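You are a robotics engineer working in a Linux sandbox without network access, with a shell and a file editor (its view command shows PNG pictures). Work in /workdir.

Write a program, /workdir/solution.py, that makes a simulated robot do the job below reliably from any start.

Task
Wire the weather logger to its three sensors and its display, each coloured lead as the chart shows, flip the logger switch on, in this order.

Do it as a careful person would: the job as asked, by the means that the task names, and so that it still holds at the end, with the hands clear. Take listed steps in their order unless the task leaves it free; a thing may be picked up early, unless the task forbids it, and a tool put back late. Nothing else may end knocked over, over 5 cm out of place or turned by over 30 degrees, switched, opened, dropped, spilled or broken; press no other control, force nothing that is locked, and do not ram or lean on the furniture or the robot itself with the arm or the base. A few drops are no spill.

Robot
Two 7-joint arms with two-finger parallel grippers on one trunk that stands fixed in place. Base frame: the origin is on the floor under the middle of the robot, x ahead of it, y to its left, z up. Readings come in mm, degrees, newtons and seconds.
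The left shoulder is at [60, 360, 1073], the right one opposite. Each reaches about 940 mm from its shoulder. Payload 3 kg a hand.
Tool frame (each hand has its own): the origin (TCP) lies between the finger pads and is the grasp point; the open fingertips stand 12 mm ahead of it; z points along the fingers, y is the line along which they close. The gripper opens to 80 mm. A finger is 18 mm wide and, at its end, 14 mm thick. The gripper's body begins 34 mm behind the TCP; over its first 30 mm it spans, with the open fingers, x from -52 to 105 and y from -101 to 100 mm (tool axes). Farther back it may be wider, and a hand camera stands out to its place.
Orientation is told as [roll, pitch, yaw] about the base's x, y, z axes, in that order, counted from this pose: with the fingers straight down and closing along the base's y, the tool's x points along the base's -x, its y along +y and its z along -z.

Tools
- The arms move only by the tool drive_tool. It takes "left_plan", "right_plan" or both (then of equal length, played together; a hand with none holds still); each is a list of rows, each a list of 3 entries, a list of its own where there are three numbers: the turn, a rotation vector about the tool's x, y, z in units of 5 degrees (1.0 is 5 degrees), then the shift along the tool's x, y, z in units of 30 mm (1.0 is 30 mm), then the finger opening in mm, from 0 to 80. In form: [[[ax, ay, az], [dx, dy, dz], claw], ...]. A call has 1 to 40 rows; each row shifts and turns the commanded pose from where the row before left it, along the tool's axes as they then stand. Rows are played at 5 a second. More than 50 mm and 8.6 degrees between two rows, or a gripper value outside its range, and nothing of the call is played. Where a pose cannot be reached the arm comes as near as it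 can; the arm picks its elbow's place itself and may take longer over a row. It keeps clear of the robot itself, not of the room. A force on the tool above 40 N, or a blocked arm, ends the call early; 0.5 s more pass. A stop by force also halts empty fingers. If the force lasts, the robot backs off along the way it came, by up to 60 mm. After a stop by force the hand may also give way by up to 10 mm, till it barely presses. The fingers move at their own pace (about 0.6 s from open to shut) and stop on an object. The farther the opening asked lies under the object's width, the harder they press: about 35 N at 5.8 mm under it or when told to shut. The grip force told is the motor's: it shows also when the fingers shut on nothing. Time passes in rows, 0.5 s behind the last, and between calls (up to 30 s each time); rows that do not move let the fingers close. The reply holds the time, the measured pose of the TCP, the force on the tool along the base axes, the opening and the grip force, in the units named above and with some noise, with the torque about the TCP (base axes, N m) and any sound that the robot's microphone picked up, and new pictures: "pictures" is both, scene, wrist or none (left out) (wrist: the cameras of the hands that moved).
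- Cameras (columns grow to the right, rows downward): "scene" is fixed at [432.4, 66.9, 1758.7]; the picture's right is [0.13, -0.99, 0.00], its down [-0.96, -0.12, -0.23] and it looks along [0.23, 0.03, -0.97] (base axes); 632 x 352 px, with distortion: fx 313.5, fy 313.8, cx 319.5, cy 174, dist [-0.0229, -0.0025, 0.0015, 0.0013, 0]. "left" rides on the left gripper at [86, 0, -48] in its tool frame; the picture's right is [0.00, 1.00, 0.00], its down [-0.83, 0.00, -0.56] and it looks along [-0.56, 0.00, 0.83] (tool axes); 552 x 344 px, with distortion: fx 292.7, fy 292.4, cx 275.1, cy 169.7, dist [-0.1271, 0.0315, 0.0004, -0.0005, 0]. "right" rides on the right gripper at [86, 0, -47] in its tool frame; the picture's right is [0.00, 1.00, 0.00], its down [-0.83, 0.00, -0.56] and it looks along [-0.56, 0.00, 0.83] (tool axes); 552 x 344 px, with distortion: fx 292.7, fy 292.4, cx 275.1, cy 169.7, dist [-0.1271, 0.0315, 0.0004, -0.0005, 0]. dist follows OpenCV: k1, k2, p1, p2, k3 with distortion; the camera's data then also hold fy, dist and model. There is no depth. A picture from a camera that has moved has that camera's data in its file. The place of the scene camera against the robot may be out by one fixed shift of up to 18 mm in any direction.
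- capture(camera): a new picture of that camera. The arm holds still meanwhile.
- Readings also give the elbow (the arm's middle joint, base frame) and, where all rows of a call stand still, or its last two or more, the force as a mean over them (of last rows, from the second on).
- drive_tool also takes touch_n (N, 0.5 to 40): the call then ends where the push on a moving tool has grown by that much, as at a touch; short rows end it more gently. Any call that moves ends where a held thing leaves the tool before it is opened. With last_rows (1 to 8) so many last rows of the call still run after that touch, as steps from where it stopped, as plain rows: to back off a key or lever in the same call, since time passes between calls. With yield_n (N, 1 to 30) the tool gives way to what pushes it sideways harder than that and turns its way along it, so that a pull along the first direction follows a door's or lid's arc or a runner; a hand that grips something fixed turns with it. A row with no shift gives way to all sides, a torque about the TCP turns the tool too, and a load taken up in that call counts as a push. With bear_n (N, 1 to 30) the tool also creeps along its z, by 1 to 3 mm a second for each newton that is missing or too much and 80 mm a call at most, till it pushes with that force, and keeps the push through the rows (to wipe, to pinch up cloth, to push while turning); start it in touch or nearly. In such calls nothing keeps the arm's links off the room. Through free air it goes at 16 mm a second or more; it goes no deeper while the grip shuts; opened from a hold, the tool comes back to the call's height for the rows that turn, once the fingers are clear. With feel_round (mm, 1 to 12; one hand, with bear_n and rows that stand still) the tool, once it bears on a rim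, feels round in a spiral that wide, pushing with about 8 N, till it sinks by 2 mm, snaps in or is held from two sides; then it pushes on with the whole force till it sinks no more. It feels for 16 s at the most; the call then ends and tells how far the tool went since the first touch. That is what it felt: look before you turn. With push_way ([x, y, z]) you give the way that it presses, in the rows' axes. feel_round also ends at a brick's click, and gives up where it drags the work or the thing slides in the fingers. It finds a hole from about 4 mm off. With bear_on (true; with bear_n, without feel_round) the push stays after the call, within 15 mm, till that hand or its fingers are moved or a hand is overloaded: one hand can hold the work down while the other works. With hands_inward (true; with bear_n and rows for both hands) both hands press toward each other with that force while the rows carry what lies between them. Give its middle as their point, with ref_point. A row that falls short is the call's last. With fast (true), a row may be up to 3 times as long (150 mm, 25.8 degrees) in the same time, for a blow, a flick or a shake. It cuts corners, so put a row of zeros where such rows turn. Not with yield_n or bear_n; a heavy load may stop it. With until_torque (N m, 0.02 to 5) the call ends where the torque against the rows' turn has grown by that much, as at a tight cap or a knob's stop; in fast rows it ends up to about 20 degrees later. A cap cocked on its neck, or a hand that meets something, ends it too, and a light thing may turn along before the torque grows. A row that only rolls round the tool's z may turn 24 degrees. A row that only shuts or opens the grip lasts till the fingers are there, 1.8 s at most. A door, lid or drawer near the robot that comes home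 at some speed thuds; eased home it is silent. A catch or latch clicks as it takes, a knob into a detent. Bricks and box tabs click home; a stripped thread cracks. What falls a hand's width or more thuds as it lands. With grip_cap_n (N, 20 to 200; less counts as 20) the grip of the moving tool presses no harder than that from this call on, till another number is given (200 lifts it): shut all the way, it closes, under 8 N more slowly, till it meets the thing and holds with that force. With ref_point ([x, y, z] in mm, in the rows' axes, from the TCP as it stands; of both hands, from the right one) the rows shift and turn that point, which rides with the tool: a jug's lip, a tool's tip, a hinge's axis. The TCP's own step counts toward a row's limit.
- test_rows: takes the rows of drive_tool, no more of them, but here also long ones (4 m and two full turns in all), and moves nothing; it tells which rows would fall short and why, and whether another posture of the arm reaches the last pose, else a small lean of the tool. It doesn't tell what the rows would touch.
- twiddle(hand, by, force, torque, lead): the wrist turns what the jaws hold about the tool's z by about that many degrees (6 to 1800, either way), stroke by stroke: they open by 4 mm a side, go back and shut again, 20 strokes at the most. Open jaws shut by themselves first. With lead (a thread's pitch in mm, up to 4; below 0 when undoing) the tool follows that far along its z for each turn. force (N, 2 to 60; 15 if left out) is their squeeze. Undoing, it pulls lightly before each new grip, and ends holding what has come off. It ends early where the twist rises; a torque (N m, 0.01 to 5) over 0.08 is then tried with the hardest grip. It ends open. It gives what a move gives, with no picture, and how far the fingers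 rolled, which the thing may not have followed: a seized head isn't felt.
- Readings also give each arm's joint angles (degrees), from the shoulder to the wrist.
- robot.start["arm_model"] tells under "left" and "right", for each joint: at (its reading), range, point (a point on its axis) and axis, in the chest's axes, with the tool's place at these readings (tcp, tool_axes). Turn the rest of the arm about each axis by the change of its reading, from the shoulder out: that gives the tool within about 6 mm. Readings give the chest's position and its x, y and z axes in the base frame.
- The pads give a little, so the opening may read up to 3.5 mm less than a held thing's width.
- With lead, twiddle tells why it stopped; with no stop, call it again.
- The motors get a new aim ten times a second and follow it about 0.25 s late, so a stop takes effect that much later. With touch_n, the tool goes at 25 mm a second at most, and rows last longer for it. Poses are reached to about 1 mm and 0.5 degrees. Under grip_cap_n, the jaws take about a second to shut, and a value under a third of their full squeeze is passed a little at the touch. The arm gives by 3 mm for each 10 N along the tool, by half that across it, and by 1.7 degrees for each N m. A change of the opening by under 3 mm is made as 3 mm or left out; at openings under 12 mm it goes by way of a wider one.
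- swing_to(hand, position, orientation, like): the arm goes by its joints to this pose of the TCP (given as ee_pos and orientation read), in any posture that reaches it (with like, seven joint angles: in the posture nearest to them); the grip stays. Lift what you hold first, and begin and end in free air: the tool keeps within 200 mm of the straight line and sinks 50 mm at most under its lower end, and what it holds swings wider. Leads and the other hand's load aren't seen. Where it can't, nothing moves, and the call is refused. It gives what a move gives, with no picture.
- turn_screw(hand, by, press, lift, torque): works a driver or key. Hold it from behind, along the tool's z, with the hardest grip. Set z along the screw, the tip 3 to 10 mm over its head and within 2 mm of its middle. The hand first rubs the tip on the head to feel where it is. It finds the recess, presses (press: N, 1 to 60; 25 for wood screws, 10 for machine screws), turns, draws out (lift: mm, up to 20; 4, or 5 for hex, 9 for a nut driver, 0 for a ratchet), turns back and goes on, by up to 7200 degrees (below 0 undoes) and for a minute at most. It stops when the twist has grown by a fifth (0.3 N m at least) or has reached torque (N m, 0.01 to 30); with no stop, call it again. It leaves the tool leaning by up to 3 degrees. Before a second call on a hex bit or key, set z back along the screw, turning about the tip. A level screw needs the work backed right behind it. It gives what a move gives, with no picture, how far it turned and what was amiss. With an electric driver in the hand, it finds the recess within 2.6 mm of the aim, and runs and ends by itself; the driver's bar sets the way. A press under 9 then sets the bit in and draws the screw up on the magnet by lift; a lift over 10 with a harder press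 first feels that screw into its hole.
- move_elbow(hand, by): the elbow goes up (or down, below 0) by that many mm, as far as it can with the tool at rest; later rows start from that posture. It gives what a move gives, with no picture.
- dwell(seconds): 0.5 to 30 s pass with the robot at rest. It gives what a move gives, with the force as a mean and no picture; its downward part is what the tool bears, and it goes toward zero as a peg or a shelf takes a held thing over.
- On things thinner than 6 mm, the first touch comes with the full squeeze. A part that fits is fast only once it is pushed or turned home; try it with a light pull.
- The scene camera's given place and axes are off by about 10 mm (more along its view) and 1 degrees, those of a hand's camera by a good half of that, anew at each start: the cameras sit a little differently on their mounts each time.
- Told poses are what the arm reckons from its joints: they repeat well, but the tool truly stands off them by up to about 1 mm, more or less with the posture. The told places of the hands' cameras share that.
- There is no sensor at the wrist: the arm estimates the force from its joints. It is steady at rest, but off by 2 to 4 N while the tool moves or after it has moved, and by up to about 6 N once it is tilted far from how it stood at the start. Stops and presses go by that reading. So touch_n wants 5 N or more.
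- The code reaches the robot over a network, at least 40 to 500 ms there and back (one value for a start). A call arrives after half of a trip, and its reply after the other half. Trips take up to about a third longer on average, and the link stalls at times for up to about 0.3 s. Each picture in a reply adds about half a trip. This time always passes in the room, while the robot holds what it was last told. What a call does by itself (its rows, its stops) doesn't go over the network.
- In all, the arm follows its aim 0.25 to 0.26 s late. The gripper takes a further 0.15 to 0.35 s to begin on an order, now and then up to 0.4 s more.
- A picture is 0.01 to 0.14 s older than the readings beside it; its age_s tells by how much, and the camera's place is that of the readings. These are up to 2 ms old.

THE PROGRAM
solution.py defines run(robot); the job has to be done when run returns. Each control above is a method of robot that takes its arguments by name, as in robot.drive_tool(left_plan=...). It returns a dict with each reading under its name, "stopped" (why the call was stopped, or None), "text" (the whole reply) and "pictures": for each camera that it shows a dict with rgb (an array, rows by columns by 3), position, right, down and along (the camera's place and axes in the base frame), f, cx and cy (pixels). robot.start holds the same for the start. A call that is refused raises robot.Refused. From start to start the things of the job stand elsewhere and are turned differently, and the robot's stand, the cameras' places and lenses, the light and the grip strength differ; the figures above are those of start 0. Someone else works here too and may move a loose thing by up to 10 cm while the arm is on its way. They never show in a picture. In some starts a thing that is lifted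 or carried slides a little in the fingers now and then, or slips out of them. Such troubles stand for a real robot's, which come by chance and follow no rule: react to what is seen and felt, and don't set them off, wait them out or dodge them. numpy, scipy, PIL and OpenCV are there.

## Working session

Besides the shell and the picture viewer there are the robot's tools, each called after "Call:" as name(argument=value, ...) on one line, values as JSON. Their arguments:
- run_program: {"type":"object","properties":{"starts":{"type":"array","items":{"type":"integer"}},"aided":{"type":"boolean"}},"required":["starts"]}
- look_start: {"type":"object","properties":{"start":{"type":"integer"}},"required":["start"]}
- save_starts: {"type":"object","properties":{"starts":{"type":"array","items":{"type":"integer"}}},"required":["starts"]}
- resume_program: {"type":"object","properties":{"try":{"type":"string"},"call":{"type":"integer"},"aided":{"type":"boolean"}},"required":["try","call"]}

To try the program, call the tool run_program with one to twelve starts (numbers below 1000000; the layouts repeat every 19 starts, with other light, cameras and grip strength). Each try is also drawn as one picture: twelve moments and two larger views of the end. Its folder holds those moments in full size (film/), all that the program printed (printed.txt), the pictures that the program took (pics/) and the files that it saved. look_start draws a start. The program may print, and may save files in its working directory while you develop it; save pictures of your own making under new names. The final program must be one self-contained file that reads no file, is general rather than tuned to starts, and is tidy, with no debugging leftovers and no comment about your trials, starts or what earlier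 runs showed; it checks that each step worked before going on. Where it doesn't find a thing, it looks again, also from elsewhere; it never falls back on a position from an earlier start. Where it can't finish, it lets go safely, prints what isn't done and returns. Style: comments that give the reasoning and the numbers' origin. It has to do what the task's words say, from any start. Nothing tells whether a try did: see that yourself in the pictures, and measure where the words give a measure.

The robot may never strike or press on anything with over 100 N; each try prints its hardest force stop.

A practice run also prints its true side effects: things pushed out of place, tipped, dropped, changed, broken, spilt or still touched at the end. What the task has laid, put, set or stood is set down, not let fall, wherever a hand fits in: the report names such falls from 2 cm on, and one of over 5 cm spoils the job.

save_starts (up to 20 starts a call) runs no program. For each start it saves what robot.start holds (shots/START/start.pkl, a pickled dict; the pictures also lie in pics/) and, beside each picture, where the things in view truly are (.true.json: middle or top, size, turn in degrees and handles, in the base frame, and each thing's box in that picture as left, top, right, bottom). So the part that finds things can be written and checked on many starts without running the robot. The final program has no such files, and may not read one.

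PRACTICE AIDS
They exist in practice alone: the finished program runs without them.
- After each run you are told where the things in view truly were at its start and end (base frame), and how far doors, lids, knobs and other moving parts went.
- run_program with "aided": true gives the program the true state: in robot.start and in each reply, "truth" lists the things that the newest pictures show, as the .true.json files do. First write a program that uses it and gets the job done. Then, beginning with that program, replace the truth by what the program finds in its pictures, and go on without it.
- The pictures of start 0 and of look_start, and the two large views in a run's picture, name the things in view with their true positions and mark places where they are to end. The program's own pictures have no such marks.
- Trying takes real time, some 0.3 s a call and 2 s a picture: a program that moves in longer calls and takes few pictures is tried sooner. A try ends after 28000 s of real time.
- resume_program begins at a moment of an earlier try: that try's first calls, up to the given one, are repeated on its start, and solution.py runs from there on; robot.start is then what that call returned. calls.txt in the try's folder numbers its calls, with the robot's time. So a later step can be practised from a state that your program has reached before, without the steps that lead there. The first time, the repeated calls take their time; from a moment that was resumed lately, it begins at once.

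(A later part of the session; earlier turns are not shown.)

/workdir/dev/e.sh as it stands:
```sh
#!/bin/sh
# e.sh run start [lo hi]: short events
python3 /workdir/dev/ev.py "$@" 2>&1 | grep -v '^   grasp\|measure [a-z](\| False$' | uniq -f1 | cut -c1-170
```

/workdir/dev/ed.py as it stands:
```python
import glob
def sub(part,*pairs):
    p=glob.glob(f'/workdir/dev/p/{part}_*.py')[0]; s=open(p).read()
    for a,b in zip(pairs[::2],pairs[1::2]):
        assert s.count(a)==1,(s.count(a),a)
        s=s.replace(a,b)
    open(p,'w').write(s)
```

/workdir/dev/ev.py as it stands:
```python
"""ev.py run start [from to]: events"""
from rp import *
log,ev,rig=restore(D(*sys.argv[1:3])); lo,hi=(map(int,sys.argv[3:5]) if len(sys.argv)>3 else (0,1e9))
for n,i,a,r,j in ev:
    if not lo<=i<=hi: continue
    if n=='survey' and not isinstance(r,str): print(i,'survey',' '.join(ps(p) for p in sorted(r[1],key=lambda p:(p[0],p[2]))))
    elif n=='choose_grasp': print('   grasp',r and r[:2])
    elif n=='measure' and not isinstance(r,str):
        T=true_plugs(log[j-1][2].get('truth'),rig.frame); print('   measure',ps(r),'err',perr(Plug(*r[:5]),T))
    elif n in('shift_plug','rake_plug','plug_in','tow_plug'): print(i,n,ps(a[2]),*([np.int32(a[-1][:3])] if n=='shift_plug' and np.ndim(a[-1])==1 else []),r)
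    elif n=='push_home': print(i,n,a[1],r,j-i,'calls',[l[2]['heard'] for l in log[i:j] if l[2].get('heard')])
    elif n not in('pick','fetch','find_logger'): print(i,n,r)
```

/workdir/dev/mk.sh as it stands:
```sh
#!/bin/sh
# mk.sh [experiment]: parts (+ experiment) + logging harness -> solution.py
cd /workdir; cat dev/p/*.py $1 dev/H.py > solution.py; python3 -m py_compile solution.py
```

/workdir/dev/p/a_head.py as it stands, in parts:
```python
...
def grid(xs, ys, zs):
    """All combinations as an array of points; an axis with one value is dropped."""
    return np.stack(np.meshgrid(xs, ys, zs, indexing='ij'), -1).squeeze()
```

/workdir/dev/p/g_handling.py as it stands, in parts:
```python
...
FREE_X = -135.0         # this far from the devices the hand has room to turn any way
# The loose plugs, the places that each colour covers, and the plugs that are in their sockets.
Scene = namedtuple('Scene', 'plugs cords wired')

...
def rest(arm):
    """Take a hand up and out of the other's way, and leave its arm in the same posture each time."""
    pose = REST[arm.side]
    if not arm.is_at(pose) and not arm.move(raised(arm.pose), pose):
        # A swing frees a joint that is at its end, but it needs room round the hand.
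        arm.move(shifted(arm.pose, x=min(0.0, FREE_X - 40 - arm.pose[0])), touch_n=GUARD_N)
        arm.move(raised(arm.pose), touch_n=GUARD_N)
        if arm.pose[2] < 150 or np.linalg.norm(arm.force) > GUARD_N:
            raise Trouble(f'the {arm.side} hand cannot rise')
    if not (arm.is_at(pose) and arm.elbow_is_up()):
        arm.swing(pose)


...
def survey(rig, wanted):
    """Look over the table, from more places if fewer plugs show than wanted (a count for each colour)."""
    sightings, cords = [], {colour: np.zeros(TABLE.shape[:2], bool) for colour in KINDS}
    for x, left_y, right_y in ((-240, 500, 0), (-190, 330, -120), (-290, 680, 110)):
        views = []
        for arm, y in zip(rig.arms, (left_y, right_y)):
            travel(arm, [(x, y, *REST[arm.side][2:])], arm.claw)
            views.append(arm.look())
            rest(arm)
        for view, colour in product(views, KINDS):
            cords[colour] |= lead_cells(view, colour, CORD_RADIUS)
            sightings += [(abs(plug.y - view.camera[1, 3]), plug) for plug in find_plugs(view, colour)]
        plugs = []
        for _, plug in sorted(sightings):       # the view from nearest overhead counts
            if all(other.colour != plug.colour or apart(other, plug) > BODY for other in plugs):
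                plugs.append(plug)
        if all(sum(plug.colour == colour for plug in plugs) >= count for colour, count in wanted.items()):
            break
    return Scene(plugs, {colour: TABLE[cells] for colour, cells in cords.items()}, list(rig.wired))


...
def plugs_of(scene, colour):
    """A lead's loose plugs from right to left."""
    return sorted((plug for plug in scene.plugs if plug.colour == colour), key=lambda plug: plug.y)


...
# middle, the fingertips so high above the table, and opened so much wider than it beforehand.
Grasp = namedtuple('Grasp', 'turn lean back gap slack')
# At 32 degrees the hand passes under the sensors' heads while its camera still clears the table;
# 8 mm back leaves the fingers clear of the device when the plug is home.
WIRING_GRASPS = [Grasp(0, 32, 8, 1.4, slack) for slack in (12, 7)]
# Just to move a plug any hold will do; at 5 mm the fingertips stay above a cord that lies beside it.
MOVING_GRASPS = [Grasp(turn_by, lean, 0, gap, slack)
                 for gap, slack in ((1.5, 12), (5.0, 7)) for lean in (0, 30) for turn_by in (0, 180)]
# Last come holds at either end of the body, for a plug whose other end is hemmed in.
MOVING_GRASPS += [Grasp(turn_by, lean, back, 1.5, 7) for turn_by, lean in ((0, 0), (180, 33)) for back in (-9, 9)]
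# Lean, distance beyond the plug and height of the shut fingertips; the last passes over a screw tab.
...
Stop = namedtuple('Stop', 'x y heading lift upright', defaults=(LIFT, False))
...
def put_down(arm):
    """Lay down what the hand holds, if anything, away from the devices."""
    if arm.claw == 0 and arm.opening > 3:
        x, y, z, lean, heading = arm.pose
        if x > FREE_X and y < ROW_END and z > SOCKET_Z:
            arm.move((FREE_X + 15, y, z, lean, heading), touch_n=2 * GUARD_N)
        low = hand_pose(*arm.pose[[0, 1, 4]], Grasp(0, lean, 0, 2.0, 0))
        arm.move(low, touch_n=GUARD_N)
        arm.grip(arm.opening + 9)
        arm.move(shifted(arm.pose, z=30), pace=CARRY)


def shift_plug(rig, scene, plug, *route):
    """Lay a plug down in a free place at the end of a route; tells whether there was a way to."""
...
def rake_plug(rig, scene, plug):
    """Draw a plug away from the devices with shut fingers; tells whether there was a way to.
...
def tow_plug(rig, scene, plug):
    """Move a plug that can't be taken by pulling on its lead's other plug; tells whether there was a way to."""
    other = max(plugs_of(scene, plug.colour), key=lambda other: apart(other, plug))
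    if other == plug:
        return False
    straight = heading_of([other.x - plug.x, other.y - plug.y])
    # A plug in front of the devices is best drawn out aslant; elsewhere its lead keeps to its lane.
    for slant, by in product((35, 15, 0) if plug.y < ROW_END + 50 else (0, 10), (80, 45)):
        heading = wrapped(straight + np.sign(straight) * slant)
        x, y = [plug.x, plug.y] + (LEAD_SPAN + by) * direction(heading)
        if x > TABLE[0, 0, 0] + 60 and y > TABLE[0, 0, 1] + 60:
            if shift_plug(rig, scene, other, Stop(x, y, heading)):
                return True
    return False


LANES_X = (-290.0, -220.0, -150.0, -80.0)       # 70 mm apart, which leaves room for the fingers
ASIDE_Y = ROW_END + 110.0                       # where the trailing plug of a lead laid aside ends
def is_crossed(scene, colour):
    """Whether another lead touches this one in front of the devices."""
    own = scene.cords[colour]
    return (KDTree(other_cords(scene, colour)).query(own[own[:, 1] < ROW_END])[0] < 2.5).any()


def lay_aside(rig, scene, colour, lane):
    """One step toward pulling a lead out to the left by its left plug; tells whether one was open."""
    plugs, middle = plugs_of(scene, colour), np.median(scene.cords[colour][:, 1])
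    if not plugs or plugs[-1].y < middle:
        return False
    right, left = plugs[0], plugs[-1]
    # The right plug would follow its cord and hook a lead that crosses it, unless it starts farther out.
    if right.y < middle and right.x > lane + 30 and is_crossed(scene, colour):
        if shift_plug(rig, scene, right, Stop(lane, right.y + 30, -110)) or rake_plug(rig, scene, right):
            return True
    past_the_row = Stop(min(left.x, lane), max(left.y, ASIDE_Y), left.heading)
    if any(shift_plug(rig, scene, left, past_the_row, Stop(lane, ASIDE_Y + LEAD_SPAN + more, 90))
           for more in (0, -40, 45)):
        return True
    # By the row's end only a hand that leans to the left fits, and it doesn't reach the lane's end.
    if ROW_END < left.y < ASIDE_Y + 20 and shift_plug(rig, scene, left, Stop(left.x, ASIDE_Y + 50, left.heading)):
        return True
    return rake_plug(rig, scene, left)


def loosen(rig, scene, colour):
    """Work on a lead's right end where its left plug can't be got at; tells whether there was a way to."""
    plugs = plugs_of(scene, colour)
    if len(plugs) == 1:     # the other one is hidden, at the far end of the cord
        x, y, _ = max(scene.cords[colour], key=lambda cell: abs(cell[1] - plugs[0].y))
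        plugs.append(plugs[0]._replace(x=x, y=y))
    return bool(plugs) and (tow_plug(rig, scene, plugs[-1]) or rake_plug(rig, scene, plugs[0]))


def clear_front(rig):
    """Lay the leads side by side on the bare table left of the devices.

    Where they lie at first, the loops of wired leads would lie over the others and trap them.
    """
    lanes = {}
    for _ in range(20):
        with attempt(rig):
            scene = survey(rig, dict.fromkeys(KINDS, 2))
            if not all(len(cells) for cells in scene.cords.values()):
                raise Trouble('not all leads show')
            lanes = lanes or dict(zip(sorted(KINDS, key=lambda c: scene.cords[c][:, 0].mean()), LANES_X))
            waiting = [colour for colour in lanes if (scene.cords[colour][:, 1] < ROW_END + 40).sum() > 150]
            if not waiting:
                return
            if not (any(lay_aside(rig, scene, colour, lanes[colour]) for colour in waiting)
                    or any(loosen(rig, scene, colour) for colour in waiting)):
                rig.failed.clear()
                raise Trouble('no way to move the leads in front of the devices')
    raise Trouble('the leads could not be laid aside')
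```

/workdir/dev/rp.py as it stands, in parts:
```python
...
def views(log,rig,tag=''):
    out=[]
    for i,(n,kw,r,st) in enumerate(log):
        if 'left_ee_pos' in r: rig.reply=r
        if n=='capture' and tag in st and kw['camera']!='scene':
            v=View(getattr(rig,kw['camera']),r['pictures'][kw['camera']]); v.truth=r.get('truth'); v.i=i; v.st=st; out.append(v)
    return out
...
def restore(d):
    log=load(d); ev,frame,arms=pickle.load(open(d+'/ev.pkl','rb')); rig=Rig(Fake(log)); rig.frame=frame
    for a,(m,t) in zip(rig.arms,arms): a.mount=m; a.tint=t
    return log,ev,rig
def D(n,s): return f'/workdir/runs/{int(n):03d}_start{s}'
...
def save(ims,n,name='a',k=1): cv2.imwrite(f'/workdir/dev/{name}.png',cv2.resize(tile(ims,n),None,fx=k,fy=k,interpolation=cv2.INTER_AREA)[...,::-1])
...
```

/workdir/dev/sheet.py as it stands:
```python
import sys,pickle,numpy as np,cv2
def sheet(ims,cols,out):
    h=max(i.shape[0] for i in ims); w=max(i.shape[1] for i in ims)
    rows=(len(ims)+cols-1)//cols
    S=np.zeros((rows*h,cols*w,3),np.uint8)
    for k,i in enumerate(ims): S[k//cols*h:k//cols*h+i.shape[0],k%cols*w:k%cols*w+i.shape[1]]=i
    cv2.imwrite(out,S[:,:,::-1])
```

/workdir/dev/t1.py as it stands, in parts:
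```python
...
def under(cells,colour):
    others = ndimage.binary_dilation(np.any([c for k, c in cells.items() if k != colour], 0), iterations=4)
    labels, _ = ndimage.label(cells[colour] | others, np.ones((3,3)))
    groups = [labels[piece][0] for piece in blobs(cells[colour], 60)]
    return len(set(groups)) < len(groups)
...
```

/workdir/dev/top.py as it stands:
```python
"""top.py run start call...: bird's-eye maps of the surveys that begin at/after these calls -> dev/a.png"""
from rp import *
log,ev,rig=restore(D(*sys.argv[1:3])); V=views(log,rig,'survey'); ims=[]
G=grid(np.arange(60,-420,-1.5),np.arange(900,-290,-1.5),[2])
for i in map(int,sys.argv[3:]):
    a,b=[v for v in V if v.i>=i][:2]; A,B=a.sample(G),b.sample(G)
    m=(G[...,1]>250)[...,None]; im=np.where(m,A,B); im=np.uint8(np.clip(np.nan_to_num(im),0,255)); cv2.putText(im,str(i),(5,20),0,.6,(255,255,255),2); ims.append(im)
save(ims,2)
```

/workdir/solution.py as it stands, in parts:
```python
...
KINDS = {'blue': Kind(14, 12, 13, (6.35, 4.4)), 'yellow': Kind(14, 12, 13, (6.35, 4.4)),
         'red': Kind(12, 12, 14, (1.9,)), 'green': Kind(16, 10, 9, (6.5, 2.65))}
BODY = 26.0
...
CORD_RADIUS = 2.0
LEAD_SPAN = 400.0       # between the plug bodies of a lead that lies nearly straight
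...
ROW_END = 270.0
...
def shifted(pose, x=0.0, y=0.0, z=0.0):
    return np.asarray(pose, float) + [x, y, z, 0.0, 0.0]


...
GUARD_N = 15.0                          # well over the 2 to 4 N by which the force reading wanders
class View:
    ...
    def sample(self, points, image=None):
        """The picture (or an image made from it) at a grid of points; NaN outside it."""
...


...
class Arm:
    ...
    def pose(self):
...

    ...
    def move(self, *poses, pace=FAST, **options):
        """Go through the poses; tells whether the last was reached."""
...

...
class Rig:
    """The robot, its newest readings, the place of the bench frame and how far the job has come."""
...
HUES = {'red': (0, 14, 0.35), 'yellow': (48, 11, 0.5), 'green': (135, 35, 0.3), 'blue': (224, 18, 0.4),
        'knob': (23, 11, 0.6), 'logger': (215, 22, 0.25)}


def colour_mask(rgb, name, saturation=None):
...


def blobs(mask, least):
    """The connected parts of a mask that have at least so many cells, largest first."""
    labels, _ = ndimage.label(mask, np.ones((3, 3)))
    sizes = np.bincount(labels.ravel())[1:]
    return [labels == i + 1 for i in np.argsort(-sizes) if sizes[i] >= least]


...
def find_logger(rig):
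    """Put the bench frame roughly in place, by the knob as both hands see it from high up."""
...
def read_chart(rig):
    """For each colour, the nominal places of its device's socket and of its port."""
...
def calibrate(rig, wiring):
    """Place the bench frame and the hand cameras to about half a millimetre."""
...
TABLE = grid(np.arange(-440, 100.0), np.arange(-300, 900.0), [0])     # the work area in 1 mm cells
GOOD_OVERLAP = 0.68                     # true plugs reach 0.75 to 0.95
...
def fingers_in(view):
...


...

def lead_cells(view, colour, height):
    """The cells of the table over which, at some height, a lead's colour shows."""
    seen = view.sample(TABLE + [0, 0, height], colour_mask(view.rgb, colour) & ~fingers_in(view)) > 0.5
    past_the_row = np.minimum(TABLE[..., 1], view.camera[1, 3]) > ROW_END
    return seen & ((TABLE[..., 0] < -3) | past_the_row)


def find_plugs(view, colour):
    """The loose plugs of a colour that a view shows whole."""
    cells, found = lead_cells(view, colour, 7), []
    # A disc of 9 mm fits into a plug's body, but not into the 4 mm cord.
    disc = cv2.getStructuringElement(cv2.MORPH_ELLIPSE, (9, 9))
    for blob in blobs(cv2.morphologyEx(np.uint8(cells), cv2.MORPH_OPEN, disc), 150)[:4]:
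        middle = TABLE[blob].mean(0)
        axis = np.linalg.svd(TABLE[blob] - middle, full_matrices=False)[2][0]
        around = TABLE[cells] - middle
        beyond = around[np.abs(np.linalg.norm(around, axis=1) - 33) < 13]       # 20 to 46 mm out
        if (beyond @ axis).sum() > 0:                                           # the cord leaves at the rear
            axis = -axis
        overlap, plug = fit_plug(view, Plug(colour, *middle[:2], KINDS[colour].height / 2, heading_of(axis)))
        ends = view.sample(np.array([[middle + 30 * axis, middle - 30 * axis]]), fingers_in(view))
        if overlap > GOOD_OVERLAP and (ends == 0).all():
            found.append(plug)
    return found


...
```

View /workdir/dev/a.png

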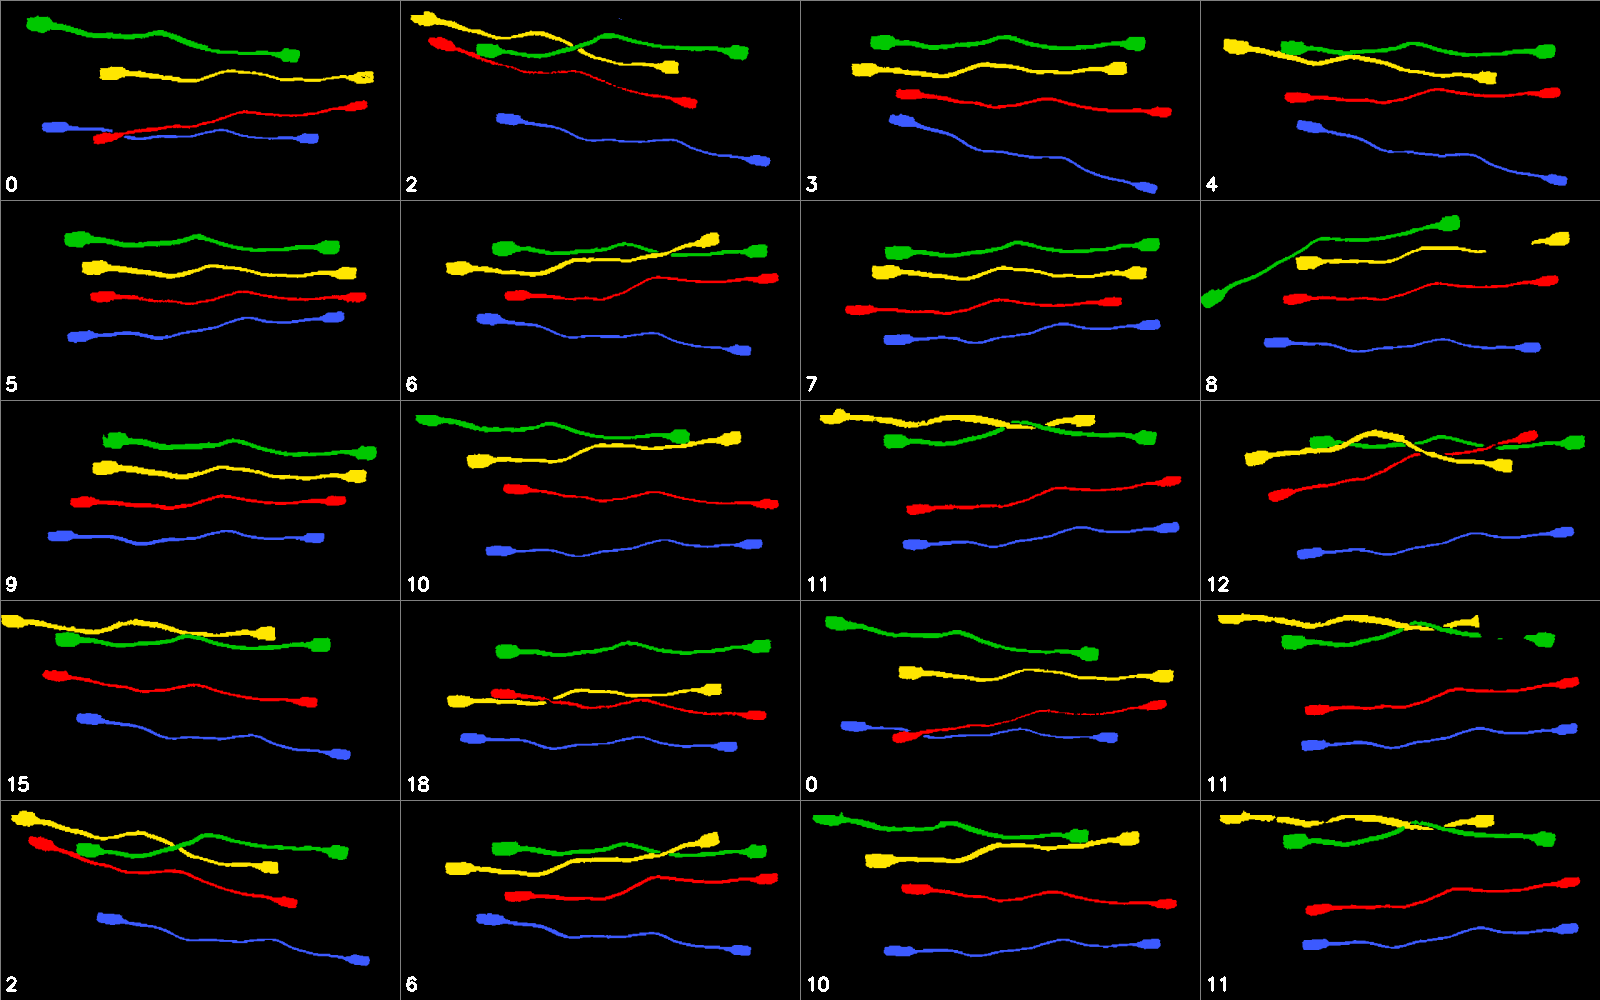

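```bash
cd /workdir/dev && cp -r p p_014 && cat > t2.py <<'EOF'
from ed import sub
sub('c',"""        'knob': (23, 11, 0.6), 'logger': (215, 22, 0.25)}
""","""        'knob': (23, 11, 0.6), 'logger': (215, 22, 0.25),
        'green cord': (128, 47, 0.23), 'blue cord': (228, 22, 0.2)}     # half blurred into the wood
""",
"""def blobs(mask, least):""","""def lead_mask(rgb, colour):
    \"\"\"A lead with its thin cord. Pale patches count only where they join the full colour.\"\"\"
    full = colour_mask(rgb, colour)
    if colour + ' cord' not in HUES:
        return full
    return ndimage.binary_propagation(full, np.ones((3, 3)), mask=full | colour_mask(rgb, colour + ' cord'))


def blobs(mask, least):""")
sub('f','''def lead_cells(view, colour, height):
    """The cells of the table over which, at some height, a lead's colour shows."""
    seen = view.sample(TABLE + [0, 0, height], colour_mask(view.rgb, colour) & ~fingers_in(view)) > 0.5
''','''def table_cells(view, mask, height):
    """The cells of the table over which, at some height, a picture's mask shows."""
    seen = view.sample(TABLE + [0, 0, height], mask & ~fingers_in(view)) > 0.5
''',
"cells, found = lead_cells(view, colour, 7), []","cells, found = table_cells(view, colour_mask(view.rgb, colour), 7), []",
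"""        if overlap > GOOD_OVERLAP and (ends == 0).all():
            found.append(plug)
    return found
""",'''        in_a_socket = plug.x > -12 and plug.y < ROW_END and abs(plug.heading) < 45      # no room to lie so
        if overlap > GOOD_OVERLAP and (ends == 0).all() and not in_a_socket:
            found.append(plug)
    return found


def lies_under(cells, colour):
    """Whether another lead lies over this one: it then shows in pieces, which the other one joins."""
    others = np.any([mask for other, mask in cells.items() if other != colour], 0)
    labels, _ = ndimage.label(cells[colour] | ndimage.binary_dilation(others, iterations=4), np.ones((3, 3)))
    groups = [labels[piece][0] for piece in blobs(cells[colour], 60)]
    return len(set(groups)) < len(groups)
''')
sub('g',"""# The loose plugs, the places that each colour covers, and the plugs that are in their sockets.
Scene = namedtuple('Scene', 'plugs cords wired')""","""# The loose plugs, the places that each lead covers, the leads that lie under another, and the plugs that are home.
Scene = namedtuple('Scene', 'plugs cords under wired')""",
"""        arm.move(shifted(arm.pose, x=min(0.0, FREE_X - 40 - arm.pose[0])), touch_n=GUARD_N)
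""","""        arm.move(shifted(arm.pose, x=FREE_X - 40 - arm.pose[0], z=20), touch_n=GUARD_N)
""",
"cords[colour] |= lead_cells(view, colour, CORD_RADIUS)","cords[colour] |= table_cells(view, lead_mask(view.rgb, colour), CORD_RADIUS)",
"""    return Scene(plugs, {colour: TABLE[cells] for colour, cells in cords.items()}, list(rig.wired))
""","""    under = [colour for colour in KINDS if lies_under(cords, colour)]
    return Scene(plugs, {colour: TABLE[cells] for colour, cells in cords.items()}, under, list(rig.wired))
""",
"""# 8 mm back leaves the fingers clear of the device when the plug is home.
WIRING_GRASPS = [Grasp(0, 32, 8, 1.4, slack) for slack in (12, 7)]
# Just to move a plug any hold will do; at 5 mm the fingertips stay above a cord that lies beside it.""",
"""# 8 mm back leaves the fingers clear of the device when the plug is home.
WIRING_GRASPS = [Grasp(0, 32, 8, LOW, slack) for slack in (12, 7)]
# Just to move a plug any hold will do; at 5.4 mm the fingertips stay above a cord that lies beside it.""",
"Grasp = namedtuple('Grasp', 'turn lean back gap slack')\n","Grasp = namedtuple('Grasp', 'turn lean back gap slack')\nLOW = 2.0               # the table's height is known to 1.5 mm\n",
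"((1.5, 12), (5.0, 7))","((LOW, 12), (5.4, 7))",
"Grasp(turn_by, lean, back, 1.5, 7)","Grasp(turn_by, lean, back, LOW, 7)",
"Grasp(0, lean, 0, 2.0, 0))","Grasp(0, lean, 0, LOW + 0.6, 0))",
"""        if x > TABLE[0, 0, 0] + 60 and y > TABLE[0, 0, 1] + 60:
            if shift_plug(rig, scene, other, Stop(x, y, heading)):
                return True
""","""        # Any nearer to the robot the arm folds up; any farther right the table ends.
        if x > -340 and y > -240 and shift_plug(rig, scene, other, Stop(x, y, heading)):
            return True
""")
s=open('p/g_handling.py').read()
a=s.index('def lay_aside('); b=s.index('def loosen(')
s=s[:a]+'''def pull_to_lane(rig, scene, plug, lane):
    """One step toward taking a plug to the far end of a lane; tells whether one was open."""
    # First past the other leads' left plugs, then into the lane early, as the trailing plug cuts corners.
    entry = [Stop(min(plug.x, lane), max(plug.y, ROW_END + 40), plug.heading),
             Stop(lane, max(plug.y, ASIDE_Y + 20), plug.heading)]
    if any(shift_plug(rig, scene, plug, *entry, Stop(lane, ASIDE_Y + LEAD_SPAN + more, 90)) for more in (0, -40, 45)):
        return True
    # By the row's end only a hand that leans to the left fits, and it doesn't reach the lane's end.
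    if ROW_END < plug.y < ASIDE_Y + 20 and shift_plug(rig, scene, plug, Stop(plug.x, ASIDE_Y + 50, plug.heading)):
        return True
    return rake_plug(rig, scene, plug)


def lay_aside(rig, scene, colour, lane):
    """One step toward pulling a lead out to the left; tells whether one was open."""
    plugs, middle = plugs_of(scene, colour), scene.cords[colour][:, 1].max() - LEAD_SPAN / 2
    leading = [plug for plug in plugs[::-1] if plug.y > middle]     # either plug of a lead bent double
    # The right plug would follow its cord and hook a lead that it crosses, unless it starts farther out.
    if leading and plugs[0].y < middle and plugs[0].x > lane + 30 and is_crossed(scene, colour):
        if shift_plug(rig, scene, plugs[0], Stop(lane, plugs[0].y + 30, -110)):
            return True
    return any(pull_to_lane(rig, scene, plug, lane) for plug in leading)


def deal_lanes(scene):
    """A lane for each lead, in the order in which their left ends lie, the outermost first."""
    ends = {colour: cells[cells[:, 1] > cells[:, 1].max() - BODY, 0].mean() for colour, cells in scene.cords.items()}
    return dict(zip(sorted(ends, key=ends.get), LANES_X))


'''+s[b:]
open('p/g_handling.py','w').write(s)
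sub('g',"""            lanes = lanes or dict(zip(sorted(KINDS, key=lambda c: scene.cords[c][:, 0].mean()), LANES_X))
""","""            lanes = lanes or deal_lanes(scene)
""","""                return
            if not (any(lay_aside""","""                return
            waiting.sort(key=scene.under.count)     # a lead pulled from under another takes that one along
            if not (any(lay_aside""")
EOF
python3 t2.py && cat > e9.py <<'EOF'


def run(robot):
    rig = Rig(robot)
    try:
        find_logger(rig); wiring = read_chart(rig); calibrate(rig, wiring)
        for arm in rig.arms: rest(arm)
        clear_front(rig)
        print('cleared')
    except Trouble as t: print('NOT', t)
EOF
cd .. && cat dev/p/*.py > solution.py && python3 -m py_compile solution.py && python3 -m pyflakes solution.py; sh dev/mk.sh; awk 'length>120' solution.py | head -3
```

```text
        s._r = robot; s.start = robot.start; s.Refused = robot.Refused; s.log = [('start', {}, s._slim(robot.start), '')]; s.ev = []
for _n in 'find_logger survey choose_grasp measure pick shift_plug rake_plug push_home plug_in fetch switch_on standing_out knob_travel tow_plug is_crossed'.split():
python3.13: No module named pyflakes
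```

```bash
cd /workdir && grep -c "def lies_under\|def deal_lanes\|def pull_to_lane\|def lead_mask" solution.py && grep -c INJECT solution.py; grep -n "lead_cells" dev/p/*.py; cd dev && python3 - <<'EOF'
from rp import *
for run,s in ((14,69),(13,40),(13,38),(13,49),(14,75),(13,53)):
    log,ev,rig=restore(D(run,s)); V=views(log,rig,'survey')[:2]
    C={c:np.any([table_cells(v,lead_mask(v.rgb,c),2) for v in V],0) for c in KINDS}
    sc=Scene([],{c:TABLE[m] for c,m in C.items()},[c for c in C if lies_under(C,c)],[])
    print(s%19,deal_lanes(sc),sc.under,len(find_plugs(V[1],'red')))
EOF
```

```text
4
0
12 {'blue': -290.0, 'red': -220.0, 'yellow': -150.0, 'green': -80.0} ['red', 'green'] 2
2 {'blue': -290.0, 'green': -220.0, 'red': -150.0, 'yellow': -80.0} ['yellow'] 2
0 {'red': -290.0, 'blue': -220.0, 'yellow': -150.0, 'green': -80.0} ['blue'] 2
11 {'blue': -290.0, 'red': -220.0, 'green': -150.0, 'yellow': -80.0} ['yellow', 'green'] 2
18 {'blue': -290.0, 'yellow': -220.0, 'red': -150.0, 'green': -80.0} ['yellow'] 2
15 {'blue': -290.0, 'red': -220.0, 'green': -150.0, 'yellow': -80.0} [] 2
```

```bash
cd /workdir/dev && python3 - <<'EOF'
from ed import sub
sub('g',"""    ends = {colour: cells[cells[:, 1] > cells[:, 1].max() - BODY, 0].mean() for colour, cells in scene.cords.items()}
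    return dict(zip(sorted(ends, key=ends.get), LANES_X))
""","""    y = min(cells[:, 1].max() for cells in scene.cords.values()) - BODY / 2     # as far left as all leads reach
    xs = {colour: cells[np.abs(cells[:, 1] - y).argsort()[:80], 0].mean() for colour, cells in scene.cords.items()}
    return dict(zip(sorted(xs, key=xs.get), LANES_X))
""")
EOF
cd .. && sh dev/mk.sh
```

```text
(no output)
```

Call:
run_program(starts=[88,76,78,82,87,94], aided=true)

```text
start 88: the program ran to its end; ended at 961 s after 474 calls; force stops 0; side effects: none; picture: runs/015_start88/film.png
truly, at the start (base frame, mm): blue lead middle [442.0, 8.0, 733.0]; blue plug middle [425.0, 211.0, 736.0], turned 5.0 degrees; blue plug middle [460.0, -195.0, 736.0], turned -175.0 degrees; red lead middle [567.0, 60.0, 733.0]; red plug middle [517.0, 257.0, 736.0], turned 16.0 degrees; red plug middle [610.0, -139.0, 736.0], turned -166.0 degrees; yellow lead middle [591.0, 96.0, 736.0]; yellow plug middle [576.0, 296.0, 736.0], turned 11.0 degrees; yellow plug middle [565.0, -102.0, 736.0], turned 171.0 degrees; green lead middle [602.0, -11.0, 733.0]; green plug middle [600.0, 191.0, 735.0], turned 0.0 degrees; green plug middle [602.0, -212.0, 735.0], turned -180.0 degrees; logger switch middle [677.0, -10.0, 815.0], slid to 0.0 (shut 0.0, open 22.0)
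truly, at the end (base frame, mm): blue lead middle [532.0, 146.0, 753.0]; blue plug middle [638.0, 182.0, 775.0], turned -90.0 degrees; blue plug middle [638.0, 107.0, 775.0], turned -90.0 degrees; red lead middle [534.0, -77.0, 752.0]; red plug middle [639.0, -43.0, 775.0], turned -90.0 degrees; red plug middle [639.0, -118.0, 775.0], turned -90.0 degrees; yellow lead middle [542.0, 155.0, 758.0]; yellow plug middle [638.0, 264.0, 775.0], turned -90.0 degrees; yellow plug middle [638.0, 57.0, 775.0], turned -90.0 degrees; green lead middle [543.0, -103.0, 758.0]; green plug middle [636.0, 7.0, 776.0], turned -90.0 degrees; green plug middle [636.0, -200.0, 775.0], turned -90.0 degrees; logger switch middle [677.0, -32.0, 815.0], slid to 22.0 (shut 0.0, open 22.0)
truly, parts that move: logger switch slides from 0 (shut) to 22 (open) mm: 0 at the start, 0 to 22 on the way, 22 at the end
Done: all eight plugs are home and the logger is on.

start 76: the program ran to its end; ended at 1090 s after 497 calls; force stops 0; side effects: none; picture: runs/015_start76/film.png
truly, at the start (base frame, mm): blue lead middle [505.0, 144.0, 733.0]; blue plug middle [516.0, 347.0, 736.0], turned -3.0 degrees; blue plug middle [497.0, -60.0, 736.0], turned 178.0 degrees; red lead middle [529.0, 66.0, 733.0]; red plug middle [498.0, 268.0, 736.0], turned 14.0 degrees; red plug middle [549.0, -137.0, 736.0], turned -173.0 degrees; yellow lead middle [598.0, 55.0, 733.0]; yellow plug middle [601.0, 259.0, 736.0], turned -1.0 degrees; yellow plug middle [594.0, -148.0, 736.0], turned 179.0 degrees; green lead middle [654.0, 170.0, 733.0]; green plug middle [679.0, 370.0, 735.0], turned -7.0 degrees; green plug middle [629.0, -30.0, 735.0], turned 173.0 degrees; logger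 switch middle [727.0, 40.0, 815.0], slid to 0.0 (shut 0.0, open 22.0)
truly, at the end (base frame, mm): blue lead middle [582.0, 197.0, 752.0]; blue plug middle [688.0, 232.0, 775.0], turned -90.0 degrees; blue plug middle [688.0, 157.0, 775.0], turned -90.0 degrees; red lead middle [584.0, -26.0, 752.0]; red plug middle [689.0, 7.0, 775.0], turned -90.0 degrees; red plug middle [689.0, -68.0, 775.0], turned -90.0 degrees; yellow lead middle [592.0, 205.0, 758.0]; yellow plug middle [689.0, 314.0, 775.0], turned -90.0 degrees; yellow plug middle [688.0, 107.0, 775.0], turned -90.0 degrees; green lead middle [592.0, -53.0, 758.0]; green plug middle [686.0, 57.0, 775.0], turned -90.0 degrees; green plug middle [686.0, -150.0, 775.0], turned -90.0 degrees; logger switch middle [727.0, 18.0, 815.0], slid to 22.0 (shut 0.0, open 22.0)
truly, parts that move: logger switch slides from 0 (shut) to 22 (open) mm: 0 at the start, 0 to 22 on the way, 22 at the end
Done: all eight plugs are home and the logger is on.

start 78: the program ran to its end; ended at 1259 s after 591 calls; force stops 0; side effects: none; picture: runs/015_start78/film.png
truly, at the start (base frame, mm): blue lead middle [446.0, 10.0, 733.0]; blue plug middle [479.0, 211.0, 736.0], turned -9.0 degrees; blue plug middle [413.0, -191.0, 736.0], turned 171.0 degrees; red lead middle [550.0, 120.0, 733.0]; red plug middle [598.0, 318.0, 736.0], turned -18.0 degrees; red plug middle [504.0, -79.0, 736.0], turned 167.0 degrees; yellow lead middle [601.0, 147.0, 733.0]; yellow plug middle [638.0, 346.0, 736.0], turned -10.0 degrees; yellow plug middle [561.0, -51.0, 736.0], turned 173.0 degrees; green lead middle [595.0, 43.0, 734.0]; green plug middle [587.0, 242.0, 735.0], turned -4.0 degrees; green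 plug middle [585.0, -157.0, 735.0], turned 171.0 degrees; logger switch middle [677.0, -10.0, 815.0], slid to 0.0 (shut 0.0, open 22.0)
truly, at the end (base frame, mm): blue lead middle [532.0, 146.0, 752.0]; blue plug middle [638.0, 182.0, 775.0], turned -90.0 degrees; blue plug middle [638.0, 107.0, 775.0], turned -90.0 degrees; red lead middle [534.0, -77.0, 752.0]; red plug middle [639.0, -43.0, 775.0], turned -90.0 degrees; red plug middle [639.0, -118.0, 775.0], turned -90.0 degrees; yellow lead middle [541.0, 159.0, 757.0]; yellow plug middle [638.0, 264.0, 775.0], turned -90.0 degrees; yellow plug middle [638.0, 57.0, 775.0], turned -90.0 degrees; green lead middle [542.0, -103.0, 757.0]; green plug middle [636.0, 7.0, 775.0], turned -90.0 degrees; green plug middle [637.0, -200.0, 775.0], turned -90.0 degrees; logger switch middle [677.0, -32.0, 815.0], slid to 22.0 (shut 0.0, open 22.0)
truly, parts that move: logger switch slides from 0 (shut) to 22 (open) mm: 0 at the start, 0 to 22 on the way, 22 at the end
Setback: the blue plug is not held by its sides (opening 0.0 mm)
Done: all eight plugs are home and the logger is on.

start 82: the program ran to its end; ended at 1027 s after 515 calls; force stops 0; side effects: none; picture: runs/015_start82/film.png
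truly, at the start (base frame, mm): blue lead middle [452.0, -60.0, 733.0]; blue plug middle [476.0, 142.0, 736.0], turned -7.0 degrees; blue plug middle [428.0, -262.0, 736.0], turned 173.0 degrees; red lead middle [529.0, -103.0, 733.0]; red plug middle [513.0, 99.0, 736.0], turned 1.0 degrees; red plug middle [542.0, -305.0, 736.0], turned -179.0 degrees; yellow lead middle [569.0, -12.0, 734.0]; yellow plug middle [557.0, 191.0, 736.0], turned -1.0 degrees; yellow plug middle [603.0, -212.0, 736.0], turned -166.0 degrees; green lead middle [587.0, -84.0, 733.0]; green plug middle [588.0, 117.0, 735.0], turned 0.0 degrees; green plug middle [585.0, -286.0, 735.0], turned 180.0 degrees; logger switch middle [677.0, -110.0, 815.0], slid to 0.0 (shut 0.0, open 22.0)
truly, at the end (base frame, mm): blue lead middle [532.0, 46.0, 753.0]; blue plug middle [638.0, 82.0, 775.0], turned -90.0 degrees; blue plug middle [638.0, 7.0, 775.0], turned -90.0 degrees; red lead middle [534.0, -177.0, 752.0]; red plug middle [639.0, -143.0, 775.0], turned -90.0 degrees; red plug middle [639.0, -218.0, 775.0], turned -90.0 degrees; yellow lead middle [542.0, 56.0, 758.0]; yellow plug middle [638.0, 164.0, 775.0], turned -90.0 degrees; yellow plug middle [638.0, -43.0, 775.0], turned -90.0 degrees; green lead middle [543.0, -203.0, 757.0]; green plug middle [636.0, -93.0, 775.0], turned -90.0 degrees; green plug middle [636.0, -300.0, 775.0], turned -90.0 degrees; logger switch middle [677.0, -132.0, 815.0], slid to 22.0 (shut 0.0, open 22.0)
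truly, parts that move: logger switch slides from 0 (shut) to 22 (open) mm: 0 at the start, 0 to 22 on the way, 22 at the end
Done: all eight plugs are home and the logger is on.

start 87: the program ran to its end; ended at 1354 s after 779 calls; force stops 0; side effects: none; picture: runs/015_start87/film.png
truly, at the start (base frame, mm): blue lead middle [450.0, 0.0, 733.0]; blue plug middle [437.0, 203.0, 736.0], turned 4.0 degrees; blue plug middle [463.0, -203.0, 736.0], turned -176.0 degrees; red lead middle [515.0, -4.0, 733.0]; red plug middle [493.0, 198.0, 736.0], turned 6.0 degrees; red plug middle [537.0, -207.0, 736.0], turned -174.0 degrees; yellow lead middle [633.0, 130.0, 736.0]; yellow plug middle [640.0, 334.0, 736.0], turned 0.0 degrees; yellow plug middle [635.0, -73.0, 736.0], turned -175.0 degrees; green lead middle [613.0, 33.0, 734.0]; green plug middle [601.0, 232.0, 735.0], turned 1.0 degrees; green plug middle [605.0, -167.0, 735.0], turned 171.0 degrees; logger switch middle [677.0, -10.0, 815.0], slid to 0.0 (shut 0.0, open 22.0)
truly, at the end (base frame, mm): blue lead middle [531.0, 145.0, 754.0]; blue plug middle [638.0, 182.0, 775.0], turned -90.0 degrees; blue plug middle [638.0, 107.0, 775.0], turned -90.0 degrees; red lead middle [533.0, -79.0, 753.0]; red plug middle [639.0, -43.0, 775.0], turned -90.0 degrees; red plug middle [639.0, -118.0, 775.0], turned -90.0 degrees; logger switch middle [677.0, -10.0, 815.0], slid to 0.0 (shut 0.0, open 22.0)
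truly, parts that move: logger switch slides from 0 (shut) to 22 (open) mm: 0 at the start, 0 to 0 on the way, 0 at the end
Setback: no way to take the yellow plug
Setback: no way to take the yellow plug
Setback: no way to take the yellow plug
Setback: no way to take the yellow plug
Setback: no way to take the yellow plug
Setback: no way to take the yellow plug
Setback: no way to take the yellow plug
Setback: no way to take the yellow plug
Setback: no way to take the yellow plug
Setback: no way to take the yellow plug
Not done: the yellow lead could not be wired. 4 of 8 plugs are home, and the logger is not on.

start 94: the program ran to its end; ended at 1105 s after 492 calls; force stops 0; side effects: none; picture: runs/015_start94/film.png
truly, at the start (base frame, mm): blue lead middle [442.0, 63.0, 733.0]; blue plug middle [448.0, 267.0, 736.0], turned -2.0 degrees; blue plug middle [436.0, -140.0, 736.0], turned 178.0 degrees; red lead middle [501.0, 17.0, 734.0]; red plug middle [518.0, 220.0, 736.0], turned -5.0 degrees; red plug middle [485.0, -186.0, 736.0], turned 176.0 degrees; yellow lead middle [517.0, 86.0, 733.0]; yellow plug middle [507.0, 289.0, 736.0], turned 2.0 degrees; yellow plug middle [526.0, -117.0, 736.0], turned -177.0 degrees; green lead middle [590.0, 10.0, 733.0]; green plug middle [586.0, 211.0, 735.0], turned 1.0 degrees; green plug middle [594.0, -192.0, 735.0], turned -179.0 degrees; logger switch middle [677.0, -10.0, 815.0], slid to 0.0 (shut 0.0, open 22.0)
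truly, at the end (base frame, mm): blue lead middle [532.0, 147.0, 753.0]; blue plug middle [638.0, 182.0, 775.0], turned -91.0 degrees; blue plug middle [638.0, 107.0, 775.0], turned -90.0 degrees; red lead middle [534.0, -75.0, 752.0]; red plug middle [639.0, -43.0, 775.0], turned -90.0 degrees; red plug middle [639.0, -118.0, 775.0], turned -90.0 degrees; yellow lead middle [542.0, 155.0, 758.0]; yellow plug middle [638.0, 264.0, 775.0], turned -90.0 degrees; yellow plug middle [638.0, 57.0, 775.0], turned -90.0 degrees; green lead middle [543.0, -103.0, 757.0]; green plug middle [636.0, 7.0, 775.0], turned -90.0 degrees; green plug middle [637.0, -200.0, 775.0], turned -90.0 degrees; logger switch middle [677.0, -32.0, 815.0], slid to 22.0 (shut 0.0, open 22.0)
truly, parts that move: logger switch slides from 0 (shut) to 22 (open) mm: 0 at the start, 0 to 22 on the way, 22 at the end
Done: all eight plugs are home and the logger is on.
```

```bash
cd /workdir; sh dev/e.sh 015 87 0 420 | grep -v 'standing_out\|push_home' | head -44
```

```text
50 survey b(-186,-233,-86) b(-212,168,93) g(-43,-199,-98) g(-47,199,90) r(-112,-236,-84) r(-156,162,96) y(-13,-102,-85) y(-8,297,90)
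61 shift_plug b(-212,168,93) [-290  780   90] True
75 survey b(-272,377,-86) b(-288,778,89) g(-44,-199,-98) g(-47,199,92) r(-113,-236,-84) r(-156,162,96) y(-14,-101,-84) y(-8,298,90)
86 shift_plug r(-156,162,96) [-220  780   90] True
101 survey b(-272,377,-86) b(-288,778,89) g(-44,-199,-98) g(-47,199,91) r(-201,376,-86) r(-221,777,89) y(-14,-101,-84) y(-8,298,91)
112 is_crossed True
112 rake_plug g(-47,199,91) True
119 survey b(-272,377,-86) b(-288,777,89) g(-43,-199,-97) g(-125,170,136) r(-201,376,-86) r(-221,777,89) y(-14,-102,-85) y(-8,297,90)
130 is_crossed True
130 shift_plug g(-125,170,136) [-150  780   90] True
145 survey b(-272,377,-86) b(-288,778,89) g(-145,377,-109) g(-148,775,91) r(-201,376,-86) r(-220,777,89) y(-97,263,-76) y(37,423,-40)
156 shift_plug y(37,423,-40) [-80 780  90] True
170 survey b(-273,377,-85) b(-288,777,89) g(-141,378,-106) g(-148,774,90) r(-201,376,-86) r(-221,777,90) y(-123,382,-90) y(-81,774,81)
175 survey b(-273,377,-85) b(-288,777,89) g(-141,379,-107) g(-148,774,90) r(-201,376,-85) r(-220,777,90) y(-123,382,-90) y(-81,775,80)
184 shift_plug r(-201,376,-85) [-270  -60  -50] True
199 survey b(-273,378,-85) b(-288,778,89) g(-141,379,-107) g(-148,775,92) r(-268,-65,-60) r(-264,322,80) y(-122,383,-88) y(-81,775,81)
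204 plug_in r(-268,-65,-60) True
230 survey b(-273,378,-85) b(-288,777,89) g(-141,379,-107) g(-148,774,91) r(-271,127,117) y(-122,382,-88) y(-80,774,80)
235 plug_in r(-271,127,117) True
260 survey b(-273,377,-86) b(-288,778,89) g(-141,379,-107) g(-148,774,91) y(-122,382,-88) y(-81,775,81)
265 plug_in b(-273,377,-86) True
293 survey b(-283,341,120) g(-141,379,-106) g(-148,775,92) y(-122,383,-88) y(-81,775,81)
298 plug_in b(-283,341,120) True
326 survey g(-141,379,-107) g(-148,775,91) y(-122,383,-91) y(-80,775,80)
331 tow_plug g(-141,379,-107) True
331 shift_plug g(-148,775,91) [-149  858   91] True
343 survey g(-142,453,-93) g(-148,855,85) y(-124,455,-75) y(-51,807,44)
348 tow_plug g(-142,453,-93) True
348 shift_plug g(-148,855,85) [-149  933   90] True
360 survey g(-150,529,-94) y(-132,530,-75) y(-17,831,18)
365 tow_plug y(-132,530,-75) True
403 shift_plug y(-17,831,18) [ 26 946  69] True
```

```bash
cd /workdir; sh dev/e.sh 015 87 404 470 | head -4; python3 dev/top.py 015 87 145 170 343 360
```

```text
430 survey g(-133,571,-122) y(-113,573,-103)
451 standing_out inf
462 rake_plug y(-113,573,-103) True
469 survey g(-159,577,-127) y(-139,577,-109)
```

View /workdir/dev/a.png

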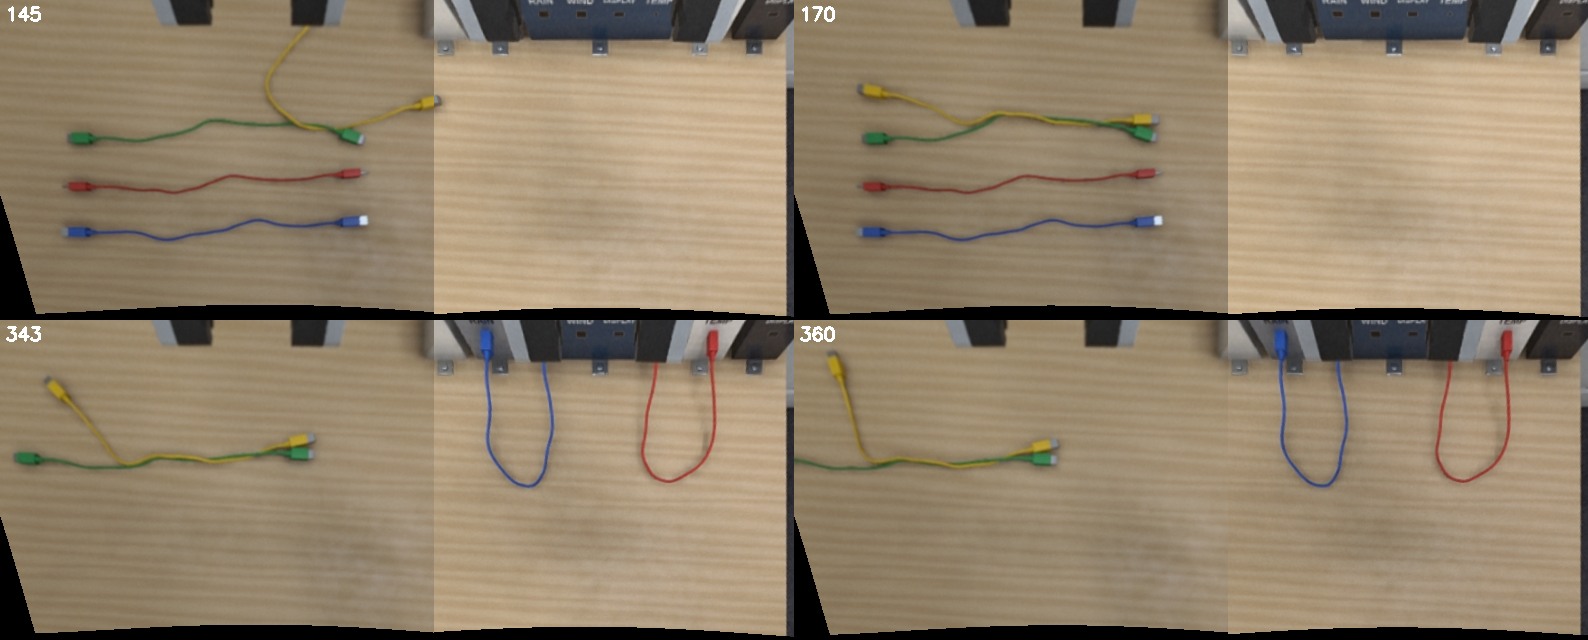

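```bash
cd /workdir && sh dev/e.sh 013 49 95 215 | sed 's/b([^)]*) //g; s/r([^)]*) //g' | head -20; echo; sh dev/e.sh 014 68 95 230 | sed 's/b([^)]*) //g; s/r([^)]*) //g'| head -22; cd dev; cat > top2.py <<'EOF'
"""top2.py run:start:lo:hi ...: small bird's-eye maps of all surveys in the range"""
from rp import *
ims=[]; G=grid(np.arange(70,-380,-2.2),np.arange(870,-290,-2.2),[2])
for arg in sys.argv[1:]:
    run,s,lo,hi=map(int,arg.split(':')); log,ev,rig=restore(D(run,s)); V=views(log,rig,'survey')
    for n,i,*_ in ev:
        if n=='survey' and lo<=i<=hi:
            a,b=[v for v in V if v.i>=i][:2]
            im=np.uint8(np.clip(np.nan_to_num(np.where((G[...,1]>250)[...,None],a.sample(G),b.sample(G))),0,255)); cv2.putText(im,f'{s}:{i}',(5,20),0,.6,(255,255,255),2); ims.append(im)
save(ims,3)
EOF
python3 top2.py 13:49:105:190 14:68:105:200
```

```text
95 survey g(-42,-201,-98) g(-124,171,136) y(-12,-104,-84) y(-9,298,90)
100 shift_plug g(-124,171,136) [-150  780   90] True
114 survey g(-162,380,-116) g(-151,778,90) y(-119,254,-79) y(16,388,-50)
125 tow_plug y(16,388,-50) True
125 shift_plug y(-119,254,-79) [-324   49 -135] True
140 survey g(-259,165,-141) g(-143,538,84) y(-322,49,-133) y(-70,353,35)
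145 shift_plug g(-143,538,84) [-150  780   90] True
158 survey g(-195,378,-115) g(-151,778,90) y(-259,183,-110) y(-48,418,-22)
163 shift_plug y(-48,418,-22) [-80 780  90] True
176 survey g(-172,371,-98) g(-151,774,89) y(-181,400,-101) y(-83,775,98)
181 survey g(-172,370,-98) g(-151,773,89) y(-181,400,-102) y(-83,775,99)
190 shift_plug [-270  -60  -50] True
203 survey g(-170,371,-97) g(-150,774,88) y(-181,397,-97) y(-84,773,99)
208 plug_in True

96 survey g(-46,-199,-98) g(-49,201,90) y(-16,-102,-86) y(-9,300,89)
107 is_crossed True
107 rake_plug g(-46,-199,-98) True
114 survey g(-124,-170,-135) g(-50,202,90) y(-16,-101,-83) y(-10,300,89)
119 rake_plug g(-50,202,90) True
126 survey g(-125,-171,-133) g(-126,173,137) y(-17,-101,-82) y(-10,299,89)
131 shift_plug g(-126,173,137) [-150  780   90] True
145 survey g(-154,381,-113) g(-154,778,90) y(-108,265,-78) y(28,420,-53)
162 shift_plug y(28,420,-53) [-80 780  90] True
175 survey g(-148,383,-108) g(-154,778,92) y(-129,384,-91) y(-80,779,78)
180 survey g(-149,384,-108) g(-154,779,91) y(-129,385,-92) y(-80,779,78)
189 shift_plug [-270  -60  -50] True
202 survey g(-148,384,-108) g(-154,779,91) y(-129,385,-91) y(-80,779,78)
207 plug_in EXC the red plug is not held by its sides (opening 0.0 mm)
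222 push_home red EXC the red plug is not held by its sides (opening 0.0 mm) 4 calls []
229 survey g(-148,384,-108) g(-153,779,91) y(-129,385,-92) y(-80,779,78)
```

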